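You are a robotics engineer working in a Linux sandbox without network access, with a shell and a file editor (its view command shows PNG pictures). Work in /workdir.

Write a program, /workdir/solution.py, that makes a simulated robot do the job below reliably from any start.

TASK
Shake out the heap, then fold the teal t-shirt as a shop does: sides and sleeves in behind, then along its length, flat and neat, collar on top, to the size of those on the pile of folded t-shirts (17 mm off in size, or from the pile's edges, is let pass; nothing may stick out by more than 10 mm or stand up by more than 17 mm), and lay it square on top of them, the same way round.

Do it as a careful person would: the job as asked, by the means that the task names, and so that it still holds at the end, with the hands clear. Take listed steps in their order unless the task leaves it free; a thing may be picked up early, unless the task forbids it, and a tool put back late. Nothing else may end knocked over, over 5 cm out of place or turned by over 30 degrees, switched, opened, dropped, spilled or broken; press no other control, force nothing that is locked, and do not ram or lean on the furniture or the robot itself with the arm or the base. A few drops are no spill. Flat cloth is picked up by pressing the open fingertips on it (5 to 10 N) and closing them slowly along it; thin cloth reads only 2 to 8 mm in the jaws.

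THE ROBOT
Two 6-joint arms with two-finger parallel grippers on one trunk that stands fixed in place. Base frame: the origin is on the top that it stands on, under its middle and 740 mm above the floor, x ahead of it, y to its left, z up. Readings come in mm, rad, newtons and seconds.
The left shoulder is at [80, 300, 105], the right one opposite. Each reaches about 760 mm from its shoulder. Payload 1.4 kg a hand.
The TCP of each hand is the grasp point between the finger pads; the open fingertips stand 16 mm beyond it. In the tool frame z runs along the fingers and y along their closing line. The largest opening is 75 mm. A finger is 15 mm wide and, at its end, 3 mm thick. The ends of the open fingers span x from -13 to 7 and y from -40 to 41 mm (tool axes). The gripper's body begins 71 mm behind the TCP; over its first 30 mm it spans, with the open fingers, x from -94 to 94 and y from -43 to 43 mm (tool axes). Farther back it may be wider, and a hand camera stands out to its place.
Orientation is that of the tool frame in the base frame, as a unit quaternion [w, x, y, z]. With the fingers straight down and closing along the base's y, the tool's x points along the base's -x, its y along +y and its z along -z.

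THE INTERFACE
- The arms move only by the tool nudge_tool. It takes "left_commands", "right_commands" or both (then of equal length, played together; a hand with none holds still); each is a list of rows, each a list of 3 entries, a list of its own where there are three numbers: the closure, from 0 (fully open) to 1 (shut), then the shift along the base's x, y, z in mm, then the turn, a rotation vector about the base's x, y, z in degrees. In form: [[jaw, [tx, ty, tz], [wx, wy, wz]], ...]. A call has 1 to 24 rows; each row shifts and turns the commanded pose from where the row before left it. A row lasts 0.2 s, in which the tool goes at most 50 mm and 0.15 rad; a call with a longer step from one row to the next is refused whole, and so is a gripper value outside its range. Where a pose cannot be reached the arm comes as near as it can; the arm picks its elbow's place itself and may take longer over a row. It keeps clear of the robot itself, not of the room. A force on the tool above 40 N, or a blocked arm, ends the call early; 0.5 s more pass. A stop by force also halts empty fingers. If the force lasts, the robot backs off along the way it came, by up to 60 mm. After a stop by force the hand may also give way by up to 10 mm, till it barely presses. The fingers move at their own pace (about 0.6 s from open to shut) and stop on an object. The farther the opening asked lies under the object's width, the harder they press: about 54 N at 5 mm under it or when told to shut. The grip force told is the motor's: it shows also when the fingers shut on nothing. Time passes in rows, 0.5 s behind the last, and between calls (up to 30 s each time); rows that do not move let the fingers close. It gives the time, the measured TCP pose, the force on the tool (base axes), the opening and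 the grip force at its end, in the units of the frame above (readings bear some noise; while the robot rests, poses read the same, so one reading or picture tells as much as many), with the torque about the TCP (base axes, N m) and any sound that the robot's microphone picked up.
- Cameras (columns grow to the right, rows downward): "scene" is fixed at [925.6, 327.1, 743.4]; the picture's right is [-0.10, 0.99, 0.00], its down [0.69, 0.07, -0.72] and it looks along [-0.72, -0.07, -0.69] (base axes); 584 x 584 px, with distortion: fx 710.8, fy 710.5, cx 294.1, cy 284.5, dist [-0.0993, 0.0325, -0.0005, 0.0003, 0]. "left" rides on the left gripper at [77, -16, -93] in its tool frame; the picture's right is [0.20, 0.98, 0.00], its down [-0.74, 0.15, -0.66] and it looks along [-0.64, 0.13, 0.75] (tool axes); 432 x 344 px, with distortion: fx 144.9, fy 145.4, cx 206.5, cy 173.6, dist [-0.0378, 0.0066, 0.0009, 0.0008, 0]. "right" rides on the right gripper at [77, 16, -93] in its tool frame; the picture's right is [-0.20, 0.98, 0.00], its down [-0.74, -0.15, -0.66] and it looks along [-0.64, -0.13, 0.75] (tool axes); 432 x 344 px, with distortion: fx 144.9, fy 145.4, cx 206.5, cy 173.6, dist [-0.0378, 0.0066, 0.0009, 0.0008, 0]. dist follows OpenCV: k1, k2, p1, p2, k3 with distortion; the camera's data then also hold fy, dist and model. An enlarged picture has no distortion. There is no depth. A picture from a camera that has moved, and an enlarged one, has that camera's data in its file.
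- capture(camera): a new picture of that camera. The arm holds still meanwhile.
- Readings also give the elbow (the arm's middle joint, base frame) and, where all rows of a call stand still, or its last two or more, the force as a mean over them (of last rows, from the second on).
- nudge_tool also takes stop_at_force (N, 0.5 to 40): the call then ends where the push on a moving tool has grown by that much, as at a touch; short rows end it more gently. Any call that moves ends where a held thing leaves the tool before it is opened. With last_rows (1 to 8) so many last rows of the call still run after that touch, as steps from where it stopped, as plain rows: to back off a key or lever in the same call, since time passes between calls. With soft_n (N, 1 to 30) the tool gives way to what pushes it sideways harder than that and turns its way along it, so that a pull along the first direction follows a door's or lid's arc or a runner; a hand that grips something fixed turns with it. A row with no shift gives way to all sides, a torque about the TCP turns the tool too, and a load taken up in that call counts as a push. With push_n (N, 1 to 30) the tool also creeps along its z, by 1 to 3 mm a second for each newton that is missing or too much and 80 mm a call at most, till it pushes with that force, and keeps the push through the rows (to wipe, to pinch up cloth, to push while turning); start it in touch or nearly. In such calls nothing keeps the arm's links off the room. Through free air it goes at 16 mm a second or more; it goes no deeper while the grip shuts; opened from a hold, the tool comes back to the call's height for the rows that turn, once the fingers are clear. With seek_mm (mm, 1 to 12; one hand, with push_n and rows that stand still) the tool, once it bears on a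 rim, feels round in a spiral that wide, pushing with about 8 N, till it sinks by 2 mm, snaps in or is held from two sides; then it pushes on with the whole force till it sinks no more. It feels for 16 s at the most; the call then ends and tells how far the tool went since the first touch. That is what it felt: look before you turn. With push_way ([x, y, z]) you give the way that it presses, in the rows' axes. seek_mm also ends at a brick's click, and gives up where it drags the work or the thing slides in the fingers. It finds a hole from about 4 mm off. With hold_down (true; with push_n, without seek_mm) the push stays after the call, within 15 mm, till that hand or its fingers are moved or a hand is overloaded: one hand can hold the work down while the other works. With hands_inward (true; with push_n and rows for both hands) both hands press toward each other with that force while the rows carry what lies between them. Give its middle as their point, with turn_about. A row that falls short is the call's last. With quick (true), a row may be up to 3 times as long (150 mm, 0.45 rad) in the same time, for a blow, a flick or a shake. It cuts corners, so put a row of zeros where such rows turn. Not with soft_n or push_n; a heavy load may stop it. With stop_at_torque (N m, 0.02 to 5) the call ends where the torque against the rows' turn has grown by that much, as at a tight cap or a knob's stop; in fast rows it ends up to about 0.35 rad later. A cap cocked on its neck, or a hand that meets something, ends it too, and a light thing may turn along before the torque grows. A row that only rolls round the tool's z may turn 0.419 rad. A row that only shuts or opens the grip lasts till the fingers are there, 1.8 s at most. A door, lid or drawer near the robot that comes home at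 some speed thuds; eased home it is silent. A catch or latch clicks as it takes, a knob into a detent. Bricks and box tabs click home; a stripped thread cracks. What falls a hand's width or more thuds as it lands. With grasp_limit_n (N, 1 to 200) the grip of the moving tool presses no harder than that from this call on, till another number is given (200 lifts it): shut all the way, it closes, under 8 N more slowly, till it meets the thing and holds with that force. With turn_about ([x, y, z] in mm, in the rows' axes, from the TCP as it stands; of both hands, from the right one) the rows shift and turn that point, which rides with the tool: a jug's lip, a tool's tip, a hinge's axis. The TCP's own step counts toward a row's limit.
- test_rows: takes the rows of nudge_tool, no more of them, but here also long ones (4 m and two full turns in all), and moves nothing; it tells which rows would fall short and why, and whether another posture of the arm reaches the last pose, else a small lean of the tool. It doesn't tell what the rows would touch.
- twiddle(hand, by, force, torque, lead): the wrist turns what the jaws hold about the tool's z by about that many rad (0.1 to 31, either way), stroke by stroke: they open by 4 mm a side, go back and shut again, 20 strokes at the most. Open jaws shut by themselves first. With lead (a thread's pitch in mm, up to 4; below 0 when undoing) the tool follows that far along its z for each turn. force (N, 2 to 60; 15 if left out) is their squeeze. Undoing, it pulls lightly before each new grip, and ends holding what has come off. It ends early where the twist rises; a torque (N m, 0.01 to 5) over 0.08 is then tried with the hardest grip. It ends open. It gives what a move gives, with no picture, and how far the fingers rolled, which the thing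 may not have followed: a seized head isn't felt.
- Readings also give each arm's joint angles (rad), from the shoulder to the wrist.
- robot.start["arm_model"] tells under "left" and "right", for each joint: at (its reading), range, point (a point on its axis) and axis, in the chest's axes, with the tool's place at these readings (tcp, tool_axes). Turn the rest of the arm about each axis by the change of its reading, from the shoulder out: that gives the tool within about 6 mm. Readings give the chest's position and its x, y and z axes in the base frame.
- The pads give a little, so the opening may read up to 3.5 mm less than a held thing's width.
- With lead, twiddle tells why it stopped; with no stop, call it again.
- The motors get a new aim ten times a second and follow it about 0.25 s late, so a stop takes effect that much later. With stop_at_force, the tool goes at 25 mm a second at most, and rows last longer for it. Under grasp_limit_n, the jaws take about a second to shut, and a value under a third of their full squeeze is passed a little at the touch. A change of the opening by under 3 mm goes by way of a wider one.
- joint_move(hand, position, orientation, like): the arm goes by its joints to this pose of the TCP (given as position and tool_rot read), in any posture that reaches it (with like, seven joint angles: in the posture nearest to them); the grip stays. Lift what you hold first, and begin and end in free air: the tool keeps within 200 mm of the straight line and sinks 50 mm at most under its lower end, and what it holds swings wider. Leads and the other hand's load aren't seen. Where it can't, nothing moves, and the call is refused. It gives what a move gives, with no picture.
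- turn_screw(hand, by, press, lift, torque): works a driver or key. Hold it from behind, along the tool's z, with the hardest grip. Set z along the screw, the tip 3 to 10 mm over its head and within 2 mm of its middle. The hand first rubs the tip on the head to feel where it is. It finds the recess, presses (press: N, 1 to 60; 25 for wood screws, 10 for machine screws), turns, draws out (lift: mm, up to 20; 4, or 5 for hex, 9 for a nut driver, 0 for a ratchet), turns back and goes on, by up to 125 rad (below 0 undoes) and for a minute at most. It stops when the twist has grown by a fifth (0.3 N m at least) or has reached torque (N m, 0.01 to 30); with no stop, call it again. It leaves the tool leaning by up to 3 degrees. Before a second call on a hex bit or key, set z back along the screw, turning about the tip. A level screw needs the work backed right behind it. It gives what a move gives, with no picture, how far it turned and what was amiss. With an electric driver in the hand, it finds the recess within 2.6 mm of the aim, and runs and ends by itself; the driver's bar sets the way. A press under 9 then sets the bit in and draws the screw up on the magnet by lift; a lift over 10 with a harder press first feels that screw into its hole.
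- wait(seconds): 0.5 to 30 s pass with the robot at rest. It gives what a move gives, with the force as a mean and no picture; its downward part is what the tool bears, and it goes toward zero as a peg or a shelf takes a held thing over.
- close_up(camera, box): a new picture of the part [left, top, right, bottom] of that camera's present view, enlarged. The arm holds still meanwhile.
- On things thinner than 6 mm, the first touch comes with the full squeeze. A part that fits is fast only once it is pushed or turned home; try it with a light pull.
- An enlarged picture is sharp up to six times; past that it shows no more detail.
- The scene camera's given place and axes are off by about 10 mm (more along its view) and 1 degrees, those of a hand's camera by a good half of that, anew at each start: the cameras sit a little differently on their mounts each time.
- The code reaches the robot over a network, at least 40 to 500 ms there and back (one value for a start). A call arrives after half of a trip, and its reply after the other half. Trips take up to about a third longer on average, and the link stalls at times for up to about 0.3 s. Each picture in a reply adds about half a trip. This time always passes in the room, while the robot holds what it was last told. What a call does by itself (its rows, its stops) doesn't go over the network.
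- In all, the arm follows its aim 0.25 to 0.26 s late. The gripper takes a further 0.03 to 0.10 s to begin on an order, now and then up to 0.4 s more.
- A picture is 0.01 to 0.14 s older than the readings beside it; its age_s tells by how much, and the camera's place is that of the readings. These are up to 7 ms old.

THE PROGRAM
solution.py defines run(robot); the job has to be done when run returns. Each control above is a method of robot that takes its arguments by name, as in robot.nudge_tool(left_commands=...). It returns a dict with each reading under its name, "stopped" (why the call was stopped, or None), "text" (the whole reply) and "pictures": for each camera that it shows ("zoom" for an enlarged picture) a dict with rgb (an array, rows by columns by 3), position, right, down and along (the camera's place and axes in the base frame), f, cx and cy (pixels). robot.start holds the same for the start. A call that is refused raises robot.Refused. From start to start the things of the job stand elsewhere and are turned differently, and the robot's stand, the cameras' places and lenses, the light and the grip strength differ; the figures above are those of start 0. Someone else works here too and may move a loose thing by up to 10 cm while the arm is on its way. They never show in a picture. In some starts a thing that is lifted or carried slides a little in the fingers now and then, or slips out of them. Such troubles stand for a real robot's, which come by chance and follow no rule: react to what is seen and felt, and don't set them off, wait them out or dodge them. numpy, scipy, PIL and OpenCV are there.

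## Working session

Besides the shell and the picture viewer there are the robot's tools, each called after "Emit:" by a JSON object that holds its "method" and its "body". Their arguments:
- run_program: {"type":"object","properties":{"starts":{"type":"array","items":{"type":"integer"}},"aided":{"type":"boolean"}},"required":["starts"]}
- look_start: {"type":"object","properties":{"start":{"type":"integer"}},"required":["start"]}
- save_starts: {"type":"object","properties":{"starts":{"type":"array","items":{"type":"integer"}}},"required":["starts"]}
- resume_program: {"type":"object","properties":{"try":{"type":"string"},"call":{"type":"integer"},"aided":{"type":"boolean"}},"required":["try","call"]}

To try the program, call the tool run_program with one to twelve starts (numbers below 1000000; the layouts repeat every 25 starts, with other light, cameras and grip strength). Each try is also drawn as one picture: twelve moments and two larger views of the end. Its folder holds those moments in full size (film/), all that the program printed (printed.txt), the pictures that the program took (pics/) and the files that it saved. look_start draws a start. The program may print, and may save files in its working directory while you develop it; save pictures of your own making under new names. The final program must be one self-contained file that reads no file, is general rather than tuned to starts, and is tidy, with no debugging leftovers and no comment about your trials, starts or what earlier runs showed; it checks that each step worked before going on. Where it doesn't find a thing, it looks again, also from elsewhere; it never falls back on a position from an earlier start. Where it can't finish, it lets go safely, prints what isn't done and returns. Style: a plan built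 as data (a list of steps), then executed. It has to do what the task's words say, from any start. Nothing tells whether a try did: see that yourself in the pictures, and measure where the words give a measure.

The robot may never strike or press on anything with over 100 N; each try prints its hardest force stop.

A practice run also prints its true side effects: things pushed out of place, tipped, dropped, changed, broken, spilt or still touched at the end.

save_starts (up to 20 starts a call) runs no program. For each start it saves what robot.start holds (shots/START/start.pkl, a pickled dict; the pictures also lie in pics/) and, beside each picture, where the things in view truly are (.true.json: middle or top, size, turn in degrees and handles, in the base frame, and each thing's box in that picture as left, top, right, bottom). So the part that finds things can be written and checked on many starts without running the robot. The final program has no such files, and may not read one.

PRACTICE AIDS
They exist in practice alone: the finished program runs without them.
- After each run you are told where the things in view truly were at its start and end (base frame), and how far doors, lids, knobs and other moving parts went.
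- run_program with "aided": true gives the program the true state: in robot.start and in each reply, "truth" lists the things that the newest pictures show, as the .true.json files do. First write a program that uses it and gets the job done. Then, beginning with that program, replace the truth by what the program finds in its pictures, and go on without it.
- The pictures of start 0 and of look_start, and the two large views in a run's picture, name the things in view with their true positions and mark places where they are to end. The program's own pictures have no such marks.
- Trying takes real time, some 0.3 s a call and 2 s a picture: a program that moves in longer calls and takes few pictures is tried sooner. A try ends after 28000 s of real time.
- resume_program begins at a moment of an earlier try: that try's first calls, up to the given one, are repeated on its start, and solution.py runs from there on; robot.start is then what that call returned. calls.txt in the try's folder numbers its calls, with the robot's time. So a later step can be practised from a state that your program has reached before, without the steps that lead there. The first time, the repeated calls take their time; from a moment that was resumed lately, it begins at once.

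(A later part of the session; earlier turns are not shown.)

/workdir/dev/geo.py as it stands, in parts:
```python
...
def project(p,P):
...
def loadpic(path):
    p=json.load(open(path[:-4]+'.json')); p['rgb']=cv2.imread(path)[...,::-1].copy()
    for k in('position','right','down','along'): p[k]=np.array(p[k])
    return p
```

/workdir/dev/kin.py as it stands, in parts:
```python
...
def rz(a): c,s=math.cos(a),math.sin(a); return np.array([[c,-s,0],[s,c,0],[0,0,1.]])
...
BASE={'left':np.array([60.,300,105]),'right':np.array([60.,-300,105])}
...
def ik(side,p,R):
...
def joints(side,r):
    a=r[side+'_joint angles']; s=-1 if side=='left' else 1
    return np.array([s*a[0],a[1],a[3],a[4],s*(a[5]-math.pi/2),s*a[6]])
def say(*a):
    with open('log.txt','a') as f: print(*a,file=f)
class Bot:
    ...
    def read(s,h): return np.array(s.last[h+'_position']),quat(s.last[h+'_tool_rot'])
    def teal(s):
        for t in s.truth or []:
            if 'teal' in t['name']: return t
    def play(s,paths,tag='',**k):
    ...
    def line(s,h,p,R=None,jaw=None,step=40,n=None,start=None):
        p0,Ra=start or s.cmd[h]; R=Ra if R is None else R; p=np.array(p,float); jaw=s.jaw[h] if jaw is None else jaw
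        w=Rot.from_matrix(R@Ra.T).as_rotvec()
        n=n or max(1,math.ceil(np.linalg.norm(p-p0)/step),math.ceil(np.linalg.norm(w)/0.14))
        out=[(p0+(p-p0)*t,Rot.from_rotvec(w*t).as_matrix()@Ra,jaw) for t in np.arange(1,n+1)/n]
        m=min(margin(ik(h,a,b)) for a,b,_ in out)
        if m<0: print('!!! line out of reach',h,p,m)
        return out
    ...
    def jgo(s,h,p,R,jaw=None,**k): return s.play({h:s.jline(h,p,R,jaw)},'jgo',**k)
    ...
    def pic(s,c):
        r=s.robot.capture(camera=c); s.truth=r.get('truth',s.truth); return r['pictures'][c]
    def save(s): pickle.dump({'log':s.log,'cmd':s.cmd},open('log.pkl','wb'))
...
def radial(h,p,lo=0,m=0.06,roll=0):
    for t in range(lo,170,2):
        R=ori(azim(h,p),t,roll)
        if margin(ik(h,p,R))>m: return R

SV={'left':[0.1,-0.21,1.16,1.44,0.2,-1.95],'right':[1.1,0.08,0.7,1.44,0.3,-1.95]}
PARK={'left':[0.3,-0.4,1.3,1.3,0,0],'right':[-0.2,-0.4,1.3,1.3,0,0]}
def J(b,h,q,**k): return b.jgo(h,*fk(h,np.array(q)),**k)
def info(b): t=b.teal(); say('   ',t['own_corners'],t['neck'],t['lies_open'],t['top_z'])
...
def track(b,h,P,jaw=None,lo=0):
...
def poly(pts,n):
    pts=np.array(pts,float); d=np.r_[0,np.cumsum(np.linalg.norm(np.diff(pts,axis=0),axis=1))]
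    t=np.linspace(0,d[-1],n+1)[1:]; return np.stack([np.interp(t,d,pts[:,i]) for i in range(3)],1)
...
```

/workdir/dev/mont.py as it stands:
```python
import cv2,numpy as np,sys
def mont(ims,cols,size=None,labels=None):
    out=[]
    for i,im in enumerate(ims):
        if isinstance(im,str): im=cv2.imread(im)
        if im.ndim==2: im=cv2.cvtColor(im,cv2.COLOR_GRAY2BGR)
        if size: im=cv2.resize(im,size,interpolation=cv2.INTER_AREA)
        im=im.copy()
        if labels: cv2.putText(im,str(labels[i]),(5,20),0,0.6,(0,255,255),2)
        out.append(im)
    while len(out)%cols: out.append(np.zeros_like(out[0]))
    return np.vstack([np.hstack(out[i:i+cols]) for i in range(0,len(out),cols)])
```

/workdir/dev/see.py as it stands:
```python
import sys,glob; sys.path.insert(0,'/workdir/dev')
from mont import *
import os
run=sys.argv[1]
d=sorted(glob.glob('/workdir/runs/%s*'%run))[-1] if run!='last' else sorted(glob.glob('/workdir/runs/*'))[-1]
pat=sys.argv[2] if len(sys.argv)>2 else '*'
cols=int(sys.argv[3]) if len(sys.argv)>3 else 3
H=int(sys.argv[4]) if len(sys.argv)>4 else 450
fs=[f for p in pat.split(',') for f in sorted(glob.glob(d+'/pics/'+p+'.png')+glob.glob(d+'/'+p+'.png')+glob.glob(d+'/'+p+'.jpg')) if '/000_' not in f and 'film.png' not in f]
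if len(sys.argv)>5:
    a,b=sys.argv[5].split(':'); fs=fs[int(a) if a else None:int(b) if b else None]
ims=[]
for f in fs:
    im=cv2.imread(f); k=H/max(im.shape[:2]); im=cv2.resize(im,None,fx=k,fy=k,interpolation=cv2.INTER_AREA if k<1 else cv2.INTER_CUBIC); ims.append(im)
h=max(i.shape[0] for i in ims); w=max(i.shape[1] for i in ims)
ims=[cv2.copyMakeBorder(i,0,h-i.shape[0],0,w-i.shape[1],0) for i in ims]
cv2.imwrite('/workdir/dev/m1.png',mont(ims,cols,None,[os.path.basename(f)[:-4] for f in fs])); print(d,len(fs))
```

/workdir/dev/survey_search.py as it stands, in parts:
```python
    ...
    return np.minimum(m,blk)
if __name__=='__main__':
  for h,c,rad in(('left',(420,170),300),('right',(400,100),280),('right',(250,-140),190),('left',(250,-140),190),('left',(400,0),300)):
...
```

View /workdir/dev/m1.png

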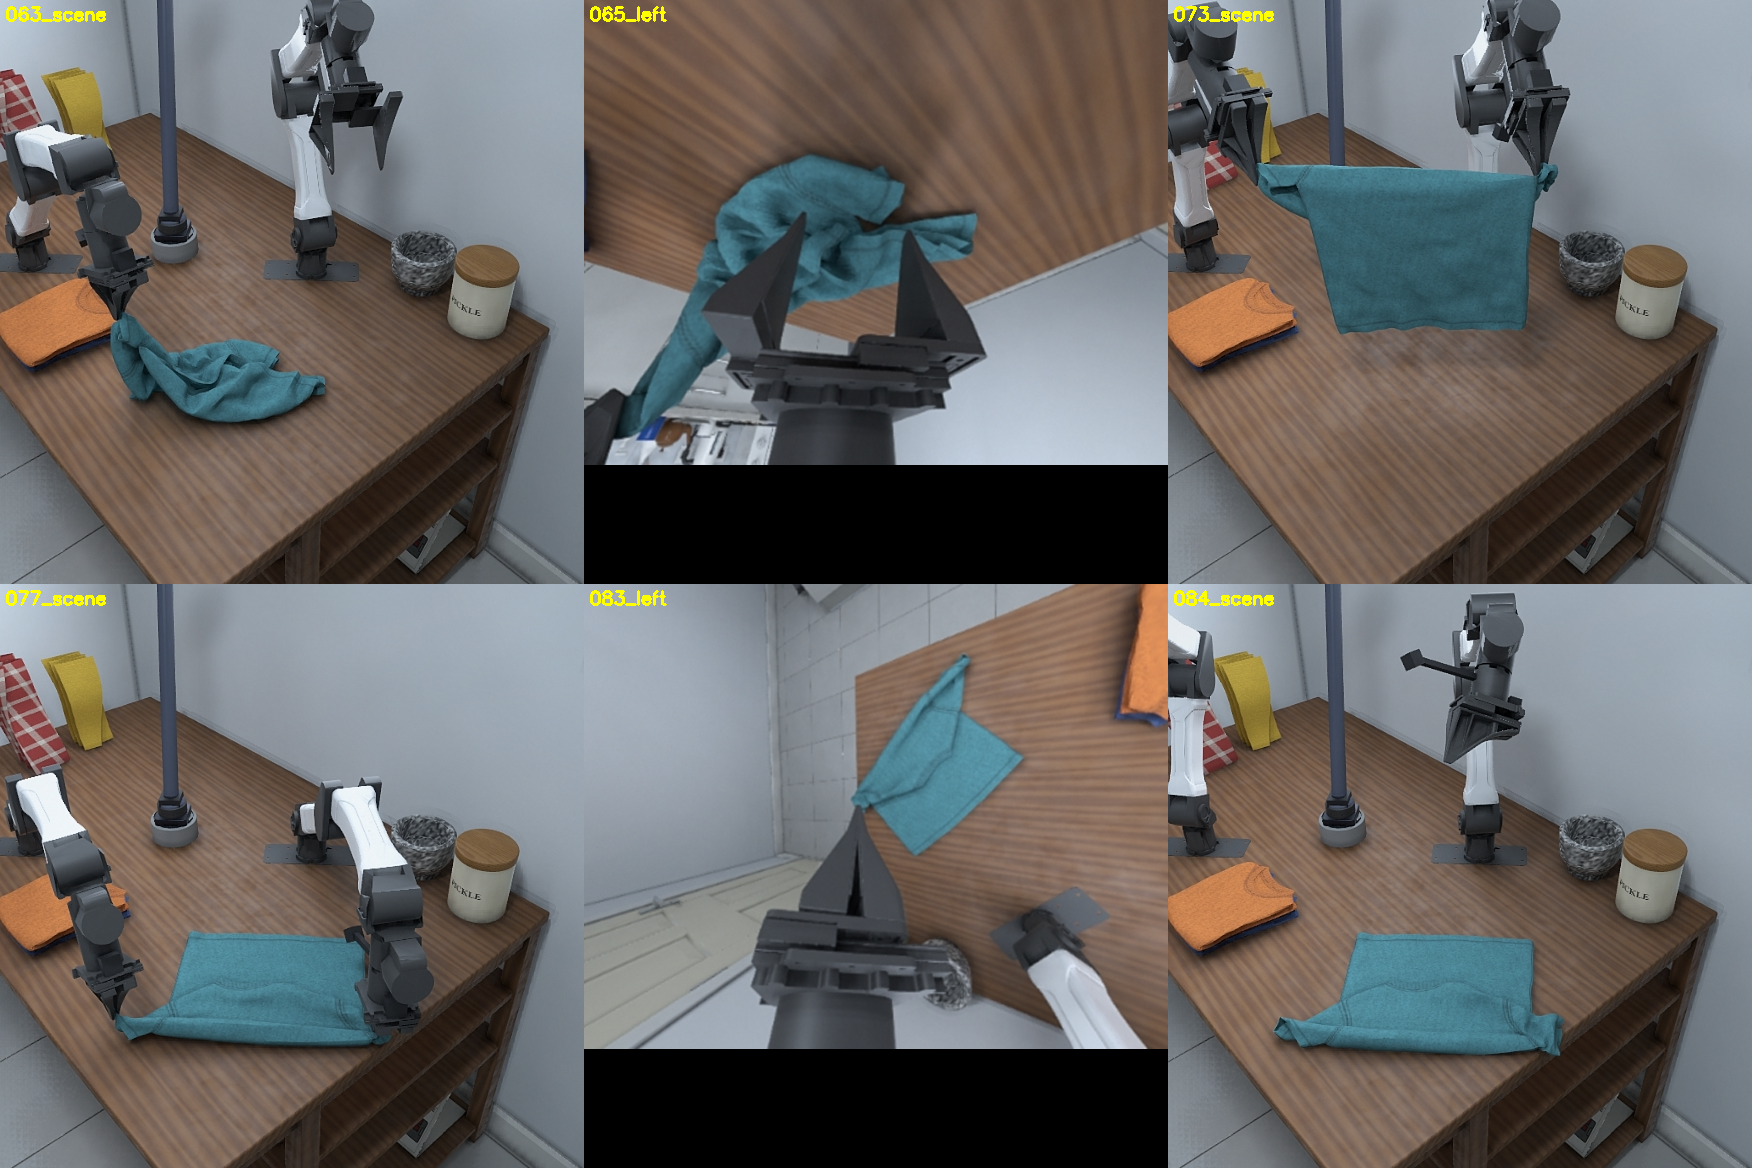

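```bash
cd /workdir; cat >> dev/kin.py <<'E'
def zoom(b,c,P,pad=10):
    from geo import project
    d=b.pic(c); uv=project(d,np.array(P,float)); lo=uv.min(0)-pad; hi=uv.max(0)+pad
    H,W=d['rgb'].shape[:2]
    return b.robot.close_up(camera=c,box=[int(max(0,lo[0])),int(max(0,lo[1])),int(min(W,hi[0])),int(min(H,hi[1]))])['pictures']['zoom']
def both(b,f,tag='both',**k): return b.play({h:f(h) for h in BASE},tag,**k)
def up(b,hs,dz=70): b.play({h:b.line(h,b.cmd[h][0]+[0,0,dz],radial(h,b.cmd[h][0]+[0,0,dz]),n=3) for h in hs},'up')
E
cat > solution.py <<'E'
import sys,os; sys.path.insert(0,'/workdir/dev')
from kin import *
def run(robot):
    b=Bot(robot)
    oc=np.array(b.teal()['own_corners'])
    q={'left':oc[0]+[15,-20,0],'right':oc[1]+[15,20,0]}
    for h in BASE:
        p=q[h]*[1,1,0]+[0,0,70]; b.jgo(h,p,radial(h,p),jaw=0.4); b.pic(h)
    both(b,lambda h:b.line(h,q[h]*[1,1,0]+[0,0,18],n=2))
    both(b,lambda h:[(*b.cmd[h],j) for j in(.4,1)],'pinch',push_n=6,push_way=[0,0,-1]); info(b)
    Y={'left':q['left'][1]-40,'right':q['right'][1]-40}
    both(b,lambda h:track(b,h,poly([b.cmd[h][0],[350,Y[h],440]],18)),'lift'); info(b); b.pic('scene')
    both(b,lambda h:[(b.cmd[h][0]+[x,0,0],b.cmd[h][1],1) for x in(-50,-50,30,30,-50,-50,0,0,0,0)],'shake',quick=True); info(b); b.pic('scene')
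    both(b,lambda h:track(b,h,poly([b.cmd[h][0],[210,Y[h],400],[520,Y[h],50],[550,Y[h],22]],24)),'lay'); info(b); b.pic('scene')
    both(b,lambda h:[(*b.cmd[h],0.5)],'open')
    up(b,BASE)
    J(b,'right',PARK['right']); J(b,'left',SV['left'],jaw=1)
    P=[[x,y,0] for x in(180,600) for y in(-50,450)]
    zoom(b,'left',P); zoom(b,'scene',P); info(b); say(b.teal())
    b.save()
E
```

```text
(no output)
```

Emit:
{"method": "resume_program", "body": {"try": "008_start8", "call": 64, "aided": true}}

```text
start 8: the program ran to its end; ended at 169 s after 20 calls; force stops 0; side effects: none; picture: runs/009_start8/film.png
truly, at the start (base frame, mm): teal t-shirt middle [490.0, 146.0, 32.0], its own corners (two of the hem, then the upper outer ends) [[430.0, 198.0, 1.0], [488.0, 154.0, 1.0], [455.0, 42.0, 1.0], [505.0, 239.0, 1.0]], the middle of its top edge [533.0, 71.0, 5.0], 20% lying open; folded orange t-shirt middle [278.0, -161.0, 31.0], turned 44.0 degrees; folded blue t-shirt middle [270.0, -155.0, 10.0], turned 42.0 degrees; lid middle [212.0, 622.0, 126.0], turned 45.0 degrees; pickle crock middle [212.0, 622.0, 61.0], turned 45.0 degrees; stone mortar middle [99.0, 523.0, 45.0], turned 45.0 degrees
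truly, at the end (base frame, mm): teal t-shirt middle [374.0, 90.0, 21.0], its own corners (two of the hem, then the upper outer ends) [[311.0, -30.0, 8.0], [566.0, 80.0, 23.0], [383.0, 34.0, 20.0], [429.0, 239.0, 7.0]], the middle of its top edge [374.0, 34.0, 5.0], 29% lying open; folded orange t-shirt middle [278.0, -161.0, 31.0], turned 44.0 degrees; folded blue t-shirt middle [270.0, -155.0, 10.0], turned 42.0 degrees
```

```bash
cd /workdir; d=$(ls -d runs/* | tail -1); cat $d/log.txt; tail -1 $d/calls.txt; python3 dev/see.py last '*' 3 500 -9:
```

```text
jgo t=135.1 real=2.8 | left [342.9 374.7  78.5] err [ -2.1 -11.3   8.5] [ 0.2 -0.1  2.8] F [1.2, -0.2, 0.6] op 45.4  
jgo t=139.6 real=3.1 | right [344.3 106.8  63.7] err [-1.7 -1.2 -6.3] [-1.3  0.6 -1.3] F [-2.9, -3.0, -3.3] op 45.0  
both t=141.1 real=2.9 | left [338.4 376.8  26.6] err [-6.6 -9.2  8.6] [0.4 1.2 0.6] F [-0.2, -0.5, -0.3] op 45.4 | right [334.8  98.7  21.8] err [-11.2  -9.3   3.8] [-3.2  1.9 -0.9] F [2.1, 2.1, 5.9] op 45.0  
pinch t=142.6 real=7.7 | left [344.6 379.1  21. ] err [-0.4 -6.9  3. ] [ 1.  -0.5  0.6] F [-0.6, -0.8, 1.5] op 0.0 | right [330.9 106.7  21.8] err [-15.1  -1.3   3.8] [-1.3  2.1 -0.4] F [-0.6, 1.2, 4.0] op 2.7  
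    [[330.0, 407.0, 3.0], [341.0, 106.0, 11.0], [562.0, -2.0, 8.0], [535.0, 424.0, 1.0]] [443.0, 223.0, 9.0] 0.61 31.0
lift t=147.4 real=27.8 | left [346.2 351.1 434.6] err [-3.8  5.1 -5.4] [0.2 0.7 1.2] F [0.4, -0.6, 1.2] op 0.0 | right [360.7  69.8 417.8] err [ 10.7   1.8 -22.2] [-1.3  0.8 -1.1] F [1.7, 1.9, 2.3] op 2.7  
    [[350.0, 27.0, 125.0], [370.0, 79.0, 407.0], [406.0, 31.0, 158.0], [440.0, 253.0, 18.0]] [430.0, 24.0, 3.0] 0.18 412.0
shake t=150.6 real=21.3 | left [345.5 353.  428.1] err [ -4.5   7.  -11.9] [ 0.1  3.2 -0.1] F [0.6, 0.6, -1.4] op 0.0 | right [357.7  63.1 422.9] err [  7.7  -4.9 -17.1] [-0.5  0.2 -1.6] F [-0.9, -1.9, -3.8] op 2.2  
    [[340.0, 6.0, 138.0], [369.0, 72.0, 413.0], [407.0, 22.0, 161.0], [430.0, 235.0, 7.0]] [351.0, 32.0, 6.0] 0.15 419.0
lay t=156.5 real=47.5 | left [538.5 350.3  22.8] err [-11.5   4.3   0.8] [-0.   2.7  0. ] F [-5.1, 0.1, -1.4] op 0.0 | right [552.1  68.2  27.3] err [2.1 0.2 5.3] [-0.6 -0.9 -0. ] F [-3.0, -1.4, 3.1] op 2.5  
    [[310.0, -30.0, 9.0], [560.0, 68.0, 17.0], [382.0, 34.0, 19.0], [429.0, 238.0, 7.0]] [373.0, 34.0, 5.0] 0.29 59.0
open t=158.9 real=19.1 | left [542.1 351.1  24.1] err [-7.9  5.1  2.1] [-0.1  1.8  0.1] F [-0.6, 0.8, -0.1] op 38.2 | right [558.2  69.4  29.3] err [8.2 1.4 7.3] [ 0.4 -2.  -0.2] F [-3.5, -2.2, 1.8] op 37.4  
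up t=160.2 real=10.8 | left [547.  348.1  80.9] err [ -3.    2.1 -11.1] [ 0.1  1.7 -0.2] F [4.2, 0.7, 2.6] op 38.2 | right [559.2  68.7  75.9] err [  9.2   0.7 -16.1] [-0.7 -0.6 -0.4] F [4.9, 2.6, 2.8] op 37.4  
jgo t=164.4 real=5.0 | right [ 312.7 -345.5  368.1] err [17.8  2.1 -2.2] [-1.3 -2.7  0.1] F [-0.8, 0.0, 2.4] op 37.4  
jgo t=167.9 real=3.0 | left [362.7 259.6 395.8] err [-0.5  3.  -3.1] [ 2.  -1.9 -2.9] F [0.1, -1.8, 1.8] op 0.1  
    [[311.0, -30.0, 8.0], [566.0, 80.0, 23.0], [383.0, 34.0, 20.0], [429.0, 239.0, 7.0]] [374.0, 34.0, 5.0] 0.29 59.0
{'name': 'teal t-shirt', 'centre': [374.0, 90.0, 21.0], 'corners': [[578.0, 81.0, 15.0], [425.0, 249.0, 6.0], [273.0, 108.0, 12.0], [311.0, -30.0, 8.0]], 'top_z': 59.0, 'own_corners': [[311.0, -30.0, 8.0], [566.0, 80.0, 23.0], [383.0, 34.0, 20.0], [429.0, 239.0, 7.0]], 'lies_open': 0.29, 'neck': [374.0, 34.0, 5.0]}
84 169.1 s close_up
/workdir/runs/009_start8 9
```

View /workdir/dev/m1.png

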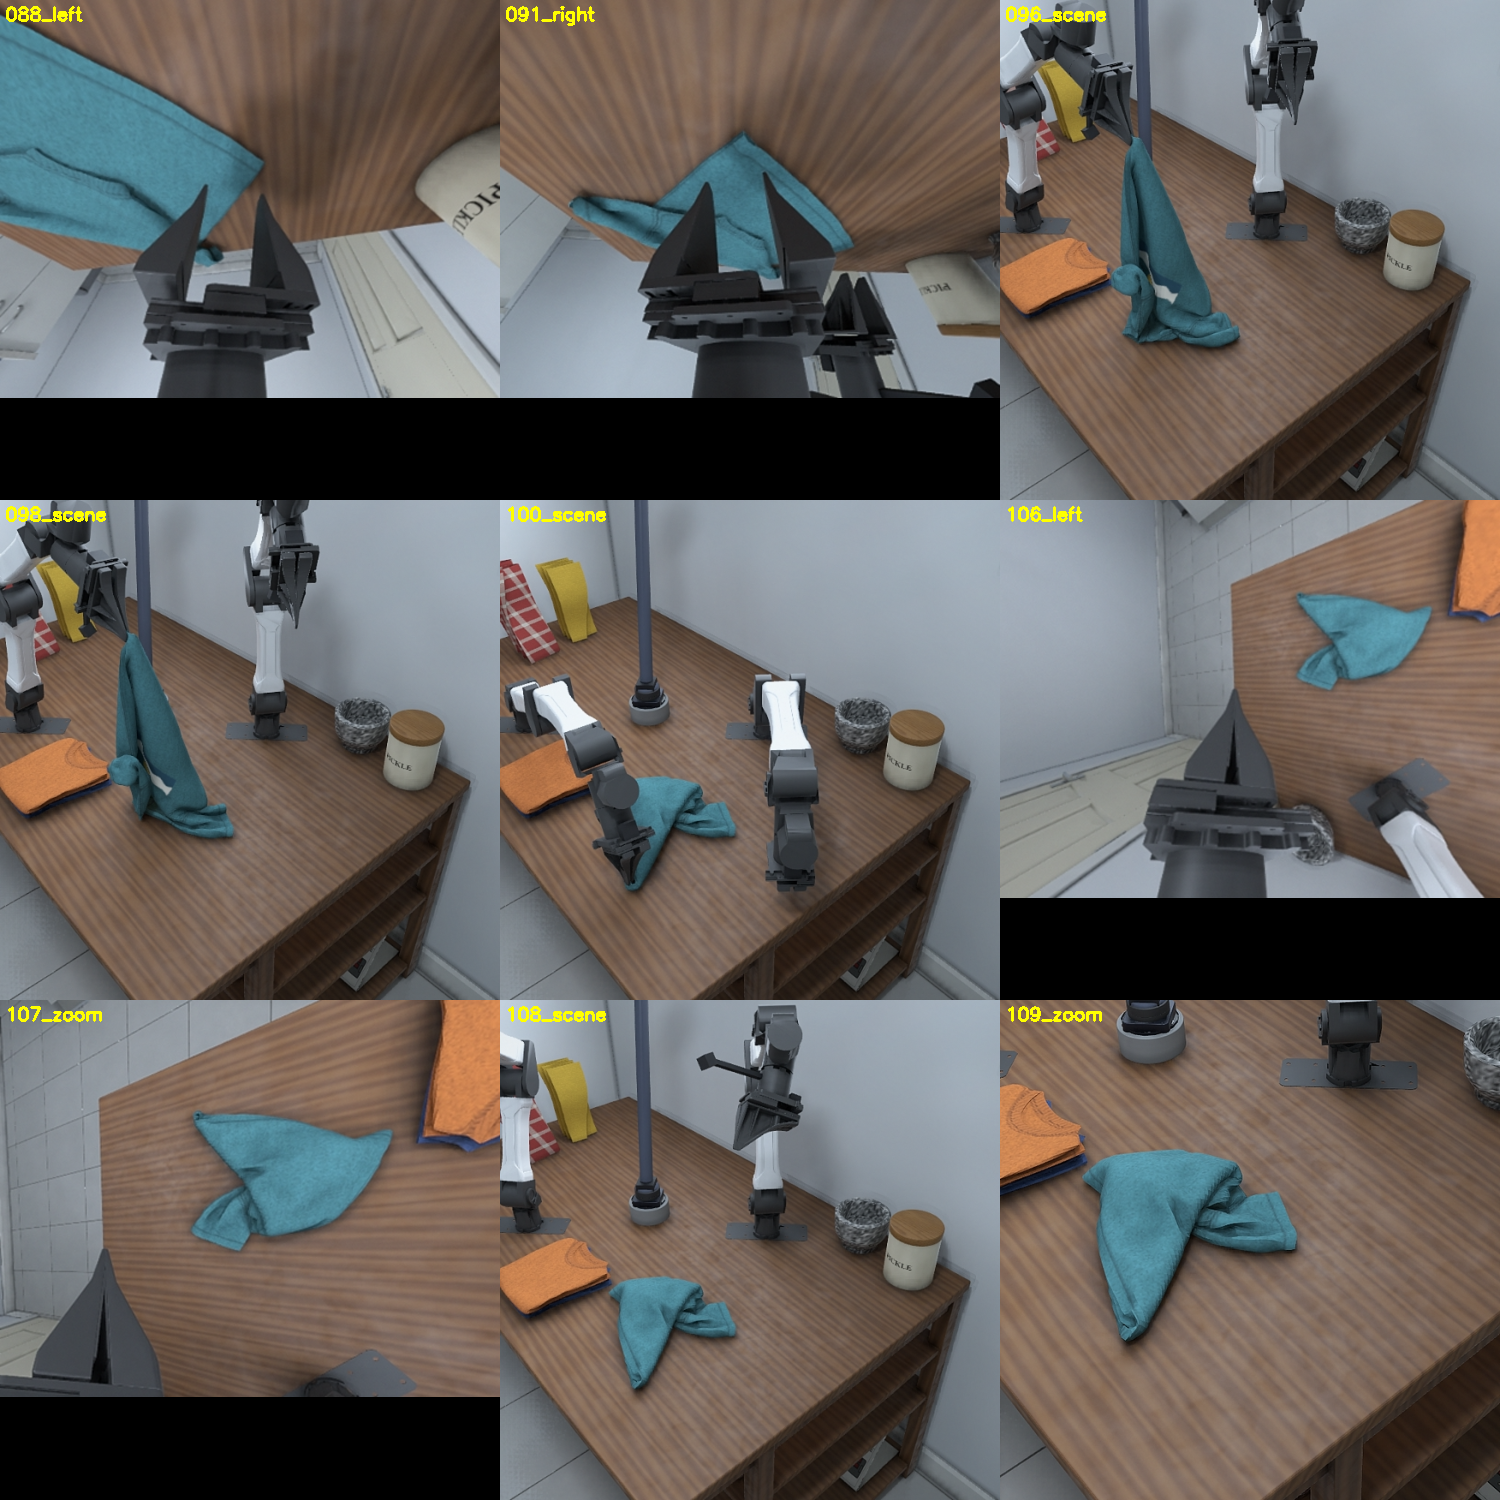

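```bash
cd /workdir; cat > dev/jerr.py <<'E'
import sys,glob; sys.path.insert(0,'/workdir/dev')
from kin import *
np.set_printoptions(linewidth=200,suppress=True)
for d in sys.argv[1:]:
    L=pickle.load(open(glob.glob(f'runs/{d}*')[0]+'/log.pkl','rb'))['log']
    for h in BASE:
        prev=None
        for r in L:
            qc=ik(h,*r['cmd'][h]); q=joints(h,r)
            if qc is None: continue
            if prev is not None and (np.abs(qc-prev).max()>1e-6 or r['tag'] in('open','pinch')):
                print(h[0],r['tag'][:5].ljust(5),'move',(qc-prev).round(2),'err mrad',((q-qc)*1000).round(0),np.round(r[h+'_position']))
            prev=qc
E
python3 dev/jerr.py 006_start24 009
```

```text
l jgo   move [ 0.11 -0.64 -0.16  0.05  0.19 -1.94] err mrad [ -6.   9.  13. -18. -13.  46.] [368. 257. 393.]
l jgo   move [-0.39  0.06 -0.19  0.   -0.02  0.  ] err mrad [  4. -14.  18.  -7.  10.   4.] [331. 145. 443.]
l jgo   move [-0.6   0.67 -0.47 -0.14 -0.02  0.  ] err mrad [  5. -16.  24.  28.  10.   2.] [ 325. -131.  362.]
l jgo   move [ 0.99 -0.73  0.66  0.14  0.04  0.  ] err mrad [-13.  11. -15. -23. -17. -10.] [370. 257. 404.]
l jgo   move [ 0.2  -0.19  0.14 -0.14 -0.2   1.95] err mrad [-12.   7. -12.  25.   5. -52.] [288. 364. 369.]
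r jgo   move [ 0.38  0.09 -0.23  0.14 -0.2   1.95] err mrad [ -7. -11.  24. -23.  15. -55.] [ 304. -185.  451.]
r jgo   move [ 0.71  0.3  -0.29 -0.    0.39 -3.02] err mrad [-12. -13.  17.  -7. -21.  44.] [311. -98. 428.]
r jgo   move [ 0.21  0.09 -0.08  0.    0.11 -0.88] err mrad [ -9. -17.  24.   0. -19.  46.] [299. -27. 460.]
r jgo   move [-1.3  -0.48  0.6  -0.14 -0.3   1.95] err mrad [  8.   6.  -7.  18.  10. -40.] [ 293. -349.  369.]
l both  move [-0.    0.06  0.14 -0.2   0.   -0.  ] err mrad [-24. -29.   4.  42. -12. -35.] [338. 377.  27.]
l pinch move [0. 0. 0. 0. 0. 0.] err mrad [-24. -27.  19.  -7. -14. -37.] [345. 379.  21.]
l lift  move [-0.14 -0.38 -1.17  0.51  0.    0.  ] err mrad [ 14. -28.  55. -15.  -9.   2.] [346. 351. 435.]
l lay   move [-0.06  1.15 -0.16 -0.08 -0.   -0.  ] err mrad [ 9.  0. -2. 49. -3.  9.] [538. 350.  23.]
l open  move [0. 0. 0. 0. 0. 0.] err mrad [ 11.   2. -14.  42.  -2.   9.] [542. 351.  24.]
l up    move [ 0.   -0.22  0.14 -0.07  0.    0.  ] err mrad [ 2. 13. 21. -2. -3.  7.] [547. 348.  81.]
l jgo   move [ 0.01 -1.1   0.49  0.14  0.2  -1.95] err mrad [ 31. -24.  50. -45.  32.  81.] [363. 260. 396.]
r jgo   move [ 1.15  1.39 -0.68  0.05  0.01  0.01] err mrad [  4.  18. -10.  16.  12.  24.] [344. 107.  64.]
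r both  move [ 0.   -0.05  0.3  -0.25  0.    0.  ] err mrad [ 10.   7. -32.  89.  12.  23.] [335.  99.  22.]
r pinch move [0. 0. 0. 0. 0. 0.] err mrad [ 18.  -4. -12.  54. -12.  26.] [331. 107.  22.]
r lift  move [-0.06 -0.59 -0.36 -0.05 -0.   -0.  ] err mrad [ -13.  -60.  196. -108.    7.   -2.] [361.  70. 418.]
r lay   move [-0.26  0.82 -0.01 -0.18  0.    0.  ] err mrad [  2.   7. -32.  18.  14.  -9.] [552.  68.  27.]
r open  move [0. 0. 0. 0. 0. 0.] err mrad [ -2.   5. -23. -14.  14.  -9.] [558.  69.  29.]
r up    move [ 0.   -0.19  0.14 -0.07  0.    0.  ] err mrad [ -3.  42. -14. -27.  14.  -9.] [559.  69.  76.]
r jgo   move [-0.84 -1.37  0.63  0.52  0.    0.  ] err mrad [  52.  -15.   75. -110.   49.   16.] [ 313. -346.  368.]
```

```bash
cd /workdir; cat > dev/manh.py <<'E'
import sys,glob; sys.path.insert(0,'/workdir/dev')
from kin import *; from geo import *
from scipy.optimize import least_squares
np.set_printoptions(linewidth=200,suppress=True)
def rays(p,uv):
    K=np.array([[p['f'],0,p['cx']],[0,p.get('fy',p['f']),p['cy']],[0,0,1.]])
    d=np.array(p.get('dist',[0,0,0,0,0]),float)
    xy=cv2.undistortPointsIter(np.asarray(uv,float).reshape(-1,1,2),K,d,None,None,(3,20,1e-6)).reshape(-1,2)
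    v=xy[:,:1]*p['right']+xy[:,1:]*p['down']+p['along']; return v/np.linalg.norm(v,axis=1,keepdims=True)
def segs(p):
    g=cv2.cvtColor(p['rgb'],cv2.COLOR_RGB2GRAY)
    s=cv2.createLineSegmentDetector(0,0.8,0.6,1.0).detect(g)[0].reshape(-1,4)
    l=np.hypot(s[:,0]-s[:,2],s[:,1]-s[:,3]); s=s[l>14]; l=l[l>14]
    a,b=rays(p,s[:,:2]),rays(p,s[:,2:]); n=np.cross(a,b); w=np.linalg.norm(n,axis=1)
    return n/w[:,None],l,s
def fitrot(p,yaw):
    n,l,s=segs(p); D=rz(np.radians(yaw)); w=np.zeros(3)
    for sig in(.08,.05,.03,.02,.012,.008):
        for _ in range(4):
            m=n@Rot.from_rotvec(w).as_matrix().T; e=m@D; k=np.abs(e).argmin(1); r=e[np.arange(len(n)),k]
            Jm=np.cross(m,D.T[k]); wt=np.minimum(l,80)/(1+(r/sig)**2)**2
            H=(Jm.T*wt)@Jm; dw=-np.linalg.solve(H+np.eye(3),(Jm.T*wt)@r); w=(Rot.from_rotvec(dw)*Rot.from_rotvec(w)).as_rotvec()
    return w,np.linalg.eigvalsh(H)
def turned(p,w):
    R=Rot.from_rotvec(w).as_matrix(); return dict(p,right=R@p['right'],down=R@p['down'],along=R@p['along'])
if __name__=='__main__':
  for d in sys.argv[1:]:
    for f in sorted(glob.glob(f'runs/{d}*/pics/*.png')):
        if 'zoom' in f or ('scene' in f and '000' not in f): continue
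        p=loadpic(f); w,H=fitrot(p,0 if 'start24' in f else 45)
        C=np.array([p['right'],p['down'],p['along']])
        print(f[5:-4].replace('pics/',''),p['position'].round(),'world',np.degrees(w).round(1),'cam',np.degrees(C@w).round(1),H.round())
E
python3 dev/manh.py 006
```

```text
006_start1/000_left [321. 279. 210.] world [ 0.9 -3.3  2. ] cam [-3.4  1.5 -1.4] [ 482.  932. 1158.]
006_start1/000_right [ 323. -279.  219.] world [ 1.5 -1.   1.3] cam [-0.7  2.1  0. ] [271. 398. 785.]
006_start1/000_scene [1001.  113.  728.] world [1.  2.7 2.8] cam [ 2.9 -2.  -2. ] [  82.  222. 3688.]
006_start1/004_left [331. 205. 497.] world [ 1.1 -2.4  3.4] cam [-1.  -2.  -3.6] [ 236.  793. 2189.]
006_start1/007_left [269. 115. 538.] world [ 0.9 -3.3  4.1] cam [-1.9 -3.3 -3.7] [ 282.  319. 1323.]
006_start1/009_left [ 258. -130.  464.] world [ 0.2 -3.7  3.3] cam [-2.5 -3.4 -2.7] [ 159.  716. 1291.]
006_start1/012_left [330. 204. 507.] world [ 1.  -2.3  3.5] cam [-1.  -2.  -3.7] [ 213.  756. 1873.]
006_start1/016_right [ 238. -147.  548.] world [1.9 4.  4.3] cam [ 2.3 -4.5 -3.6] [ 245.  484. 1495.]
006_start1/020_right [ 306. -120.  541.] world [-2.1  2.1  4.4] cam [-4.3  2.9 -1. ] [ 123.  721. 1052.]
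006_start1/034_right [358. -26. 158.] world [-1.   1.3  2.8] cam [ 1.8  2.2 -1.6] [389. 547. 781.]
006_start12/000_left [320. 279. 211.] world [ 0.2 -1.5  4.4] cam [-1.5  2.7 -3.4] [ 431.  736. 1339.]
006_start12/000_right [ 321. -280.  219.] world [2.3 0.1 1. ] cam [0.5 2.4 0.7] [ 189.  534. 1534.]
006_start12/000_scene [1745.  201.  956.] world [ 0.9 -2.7  1.2] cam [-2.8 -0.8 -1.2] [ 244.  545. 1989.]
006_start12/004_left [333. 205. 499.] world [-0.4 -3.1  4.3] cam [-0.  -1.4 -5.1] [ 239.  642. 1483.]
006_start12/007_left [269. 115. 543.] world [-1.8 -2.3  3.9] cam [-0.2 -1.2 -4.8] [ 150.  257. 1005.]
006_start12/009_left [ 255. -130.  470.] world [-1.3 -1.3  3.5] cam [-1.1 -1.2 -3.6] [ 133.  592. 1147.]
006_start12/012_left [332. 206. 508.] world [-0.7 -3.   4. ] cam [ 0.2 -1.1 -4.9] [ 218.  703. 1339.]
006_start12/016_right [ 237. -149.  548.] world [1.5 2.6 4.7] cam [ 2.8 -3.1 -3.7] [ 185.  467. 1739.]
006_start12/020_right [ 306. -120.  541.] world [-2.5  0.8  5. ] cam [-4.   3.3 -2.4] [ 135.  858. 1345.]
006_start12/034_right [249.  49. 159.] world [-1.2  1.5  4.6] cam [ 2.2  3.9 -2.1] [ 379.  987. 1357.]
006_start24/000_left [320. 279. 212.] world [ 0.1 -2.8  5.8] cam [-2.8  3.4 -4.6] [ 200.  346. 1556.]
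006_start24/000_right [ 321. -280.  219.] world [-0.1  0.9  2.7] cam [ 0.8  1.5 -2.3] [ 492.  554. 1167.]
006_start24/000_scene [-309. -118.  687.] world [-0.   0.9  3. ] cam [-0.8 -2.4 -1.9] [  24.  184. 3592.]
006_start24/004_left [332. 205. 499.] world [-2.8 -0.   5.3] cam [-0.9  2.6 -5.3] [ 107.  245. 1378.]
006_start24/007_left [267. 113. 542.] world [-2.5 -2.   5.1] cam [-0.4 -0.6 -6. ] [147. 162. 992.]
006_start24/009_left [ 258. -131.  467.] world [-4.1 -2.2  4.6] cam [ 0.6 -2.3 -6.1] [ 87. 240. 791.]
006_start24/012_left [332. 206. 507.] world [-2.5 -1.2  5.5] cam [-0.5  1.4 -6. ] [ 124.  260. 1502.]
006_start24/016_right [ 237. -149.  547.] world [-2.4  0.3  6.7] cam [ 2.5  0.9 -6.6] [121. 543. 832.]
006_start24/020_right [ 306. -122.  540.] world [-4.2  1.7  7.2] cam [-5.9  5.3 -3. ] [ 126.  200. 1118.]
006_start8/000_left [321. 279. 211.] world [-0.9 -1.2  3. ] cam [-1.1  1.1 -3. ] [ 449.  901. 1214.]
006_start8/000_right [ 322. -278.  219.] world [-1.9  1.3  4.6] cam [ 0.9  1.4 -4.9] [ 290.  479. 1438.]
006_start8/000_scene [1294.  331.  872.] world [-1.1 -4.   1. ] cam [-3.9 -1.6  0.5] [ 207.  260. 3752.]
006_start8/004_left [332. 206. 496.] world [-0.2 -1.3  2.8] cam [-0.5 -0.5 -3. ] [ 193.  668. 1735.]
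006_start8/007_left [266. 116. 541.] world [ 0.1 -0.5  2.7] cam [-1.5 -0.5 -2.3] [ 256.  338. 1157.]
006_start8/009_left [ 259. -132.  470.] world [ 0.8 -2.   2.5] cam [-2.3 -1.6 -1.6] [ 136.  555. 1496.]
006_start8/012_left [330. 206. 508.] world [-1.1 -1.2  3. ] cam [-0.2  0.2 -3.4] [ 226.  889. 1777.]
006_start8/016_right [ 237. -146.  549.] world [-2.9  2.9  4.9] cam [-0.1 -1.1 -6.3] [ 239.  345. 1560.]
006_start8/020_right [ 305. -119.  538.] world [-1.1 -3.9  3.6] cam [-0.   1.5 -5.3] [ 122.  582. 1188.]
006_start8/034_right [254.  58. 156.] world [-3.7 -2.3  6.8] cam [ 1.7  3.8 -7. ] [ 265.  630. 1040.]
```

```bash
cd /workdir; python3 - <<'E'
s=open('dev/manh.py').read()
s=s.replace("    a,b=rays(p,s[:,:2])","""    hsv=cv2.cvtColor(cv2.GaussianBlur(p['rgb'],(5,5),0),cv2.COLOR_RGB2HSV)
    col=cv2.erode(cv2.morphologyEx((hsv[...,1]>55).astype(np.uint8),cv2.MORPH_CLOSE,np.ones((5,5))),np.ones((5,5)))
    mid=((s[:,:2]+s[:,2:])/2).astype(int); k=col[mid[:,1].clip(0,g.shape[0]-1),mid[:,0].clip(0,g.shape[1]-1)]==0
    if p['f']<200: k&=~((mid[:,1]>150)&(np.abs(mid[:,0]-205)<np.minimum(125,50+(mid[:,1]-150))))
    s=s[k]; l=l[k]
    a,b=rays(p,s[:,:2])""")
open('dev/manh.py','w').write(s)
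E
python3 dev/manh.py 006_start1 006_start24 006_start8| cut -c1-130 | grep -v start12
cat > dev/t1.py <<'E'
import sys; sys.path.insert(0,'dev')
from manh import *; from mont import *
ims=[]
for f in ['000_scene','004_left','007_left','009_left','016_right','020_right']:
    p=loadpic(f'runs/006_start1/pics/{f}.png'); w,H=fitrot(p,45); p=turned(p,w)
    im=top(p,-100,900,-500,700,2.0,z=0,grid=False)
    px=lambda P:np.int32([[(700-y)/2,(900-x)/2] for x,y in P])
    cv2.polylines(im,[px([(270,755),(855,170),(-110,-795)])],False,(0,255,255))
    c=np.array([254,-185,42.]); C=np.array([c+rz(np.radians(35))@[a*94.5,b*114.5,0] for a,b in((1,1),(1,-1),(-1,-1),(-1,1))])
    C=p['position']+(C-p['position'])*(p['position'][2]/(p['position'][2]-42))
    cv2.polylines(im,[px(C[:,:2])],True,(255,255,0)); ims.append(im)
cv2.imwrite('dev/m1.png',mont(ims,3))
E
python3 dev/t1.py
```

```text
006_start1/000_left [321. 279. 210.] world [ 0.4 -3.  -1.2] cam [-3.  -1.   0.7] [ 40. 451. 788.]
006_start1/000_right [ 323. -279.  219.] world [ 2.4  2.  -0.4] cam [2.4 1.2 1.6] [ 204.  292. 1309.]
006_start1/000_scene [1001.  113.  728.] world [ 1.4  2.1 -0.6] cam [ 2.4  0.9 -0.2] [ 29. 116. 841.]
006_start1/004_left [331. 205. 497.] world [ 1.5 -2.3 -0.1] cam [ 0.5 -2.7 -0.5] [ 19. 267. 645.]
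006_start1/007_left [269. 115. 538.] world [ 0.6 -2.7  0. ] cam [ 0.5 -2.7 -0.5] [224. 247. 626.]
006_start1/009_left [ 258. -130.  464.] world [-0.  -2.6  0.1] cam [-0.4 -2.5 -0. ] [ 100.  297. 1084.]
006_start1/012_left [330. 204. 507.] world [-1.5 -1.3 -0.9] cam [ 2.1  0.1 -0.2] [ 82. 193. 611.]
006_start1/016_right [ 238. -147.  548.] world [0.2 1.9 0.6] cam [-0.3 -1.8 -0.9] [106. 286. 818.]
006_start1/020_right [ 306. -120.  541.] world [-2.3  2.   1.1] cam [-1.7  2.5  1. ] [ 29. 287. 812.]
006_start1/034_right [358. -26. 158.] world [-0.4  3.1  0.3] cam [2.9 0.6 1. ] [ 77. 437. 633.]
006_start24/000_left [320. 279. 212.] world [-0.6 -2.6  5.9] cam [-2.5  3.  -5.2] [  9.  14. 202.]
006_start24/000_right [ 321. -280.  219.] world [3.2 1.9 2. ] cam [2.5 3.4 0.2] [159. 280. 712.]
006_start24/000_scene [-309. -118.  687.] world [ 2.  -2.3  1.8] cam [ 2.5 -2.4  0.1] [ 26. 122. 370.]
006_start24/004_left [332. 205. 499.] world [-3.  -1.8  2.1] cam [ 1.9  1.2 -3.4] [ 53.  86. 112.]
006_start24/007_left [267. 113. 542.] world [-5.5 -1.6  2. ] cam [ 3.4  0.9 -4.9] [ 29.  43. 100.]
006_start24/009_left [ 258. -131.  467.] world [-2.4 -0.5  1.7] cam [ 1.  -0.7 -2.7] [ 52. 225. 369.]
006_start24/012_left [332. 206. 507.] world [-2.4 -2.1  1.2] cam [ 2.2  0.4 -2.6] [ 62.  99. 147.]
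006_start24/016_right [ 237. -149.  547.] world [-0.8  1.5  3.1] cam [ 0.8 -0.9 -3.3] [ 54.  92. 490.]
006_start24/020_right [ 306. -122.  540.] world [-3.1  0.2  3.4] cam [-2.2  3.6 -1.8] [ 64. 121. 293.]
006_start8/000_left [321. 279. 211.] world [-1.  -1.2 -0.4] cam [-0.9 -1.2 -0.5] [ 43. 435. 794.]
006_start8/000_right [ 322. -278.  219.] world [-2.   1.3  4.6] cam [ 0.9  1.3 -4.9] [ 179.  332. 1271.]
006_start8/000_scene [1294.  331.  872.] world [ 0.1 -0.8 -1.1] cam [-0.8  0.9  0.6] [173. 232. 868.]
006_start8/004_left [332. 206. 496.] world [-2.1 -0.7 -2.4] cam [2.9 0.8 1.2] [ 57. 263. 484.]
006_start8/007_left [266. 116. 541.] world [ 0.1 -0.6 -0.8] cam [ 0.6 -0.6  0.5] [186. 231. 462.]
006_start8/009_left [ 259. -132.  470.] world [ 0.6 -0.9 -0.8] cam [-0.2 -0.9  1. ] [ 79. 309. 908.]
006_start8/012_left [330. 206. 508.] world [-1.8 -0.7 -1.4] cam [2.2 0.7 0.4] [ 70. 265. 545.]
006_start8/016_right [ 237. -146.  549.] world [-5.1  0.6  1. ] cam [-3.   2.2 -3.8] [119. 226. 624.]
006_start8/020_right [ 305. -119.  538.] world [-5.4 -2.4  1.7] cam [ 1.1  5.4 -2.6] [ 37. 531. 880.]
006_start8/034_right [254.  58. 156.] world [-1.2 -2.4  7.7] cam [-0.3  5.5 -6. ] [ 13.  59. 171.]
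```

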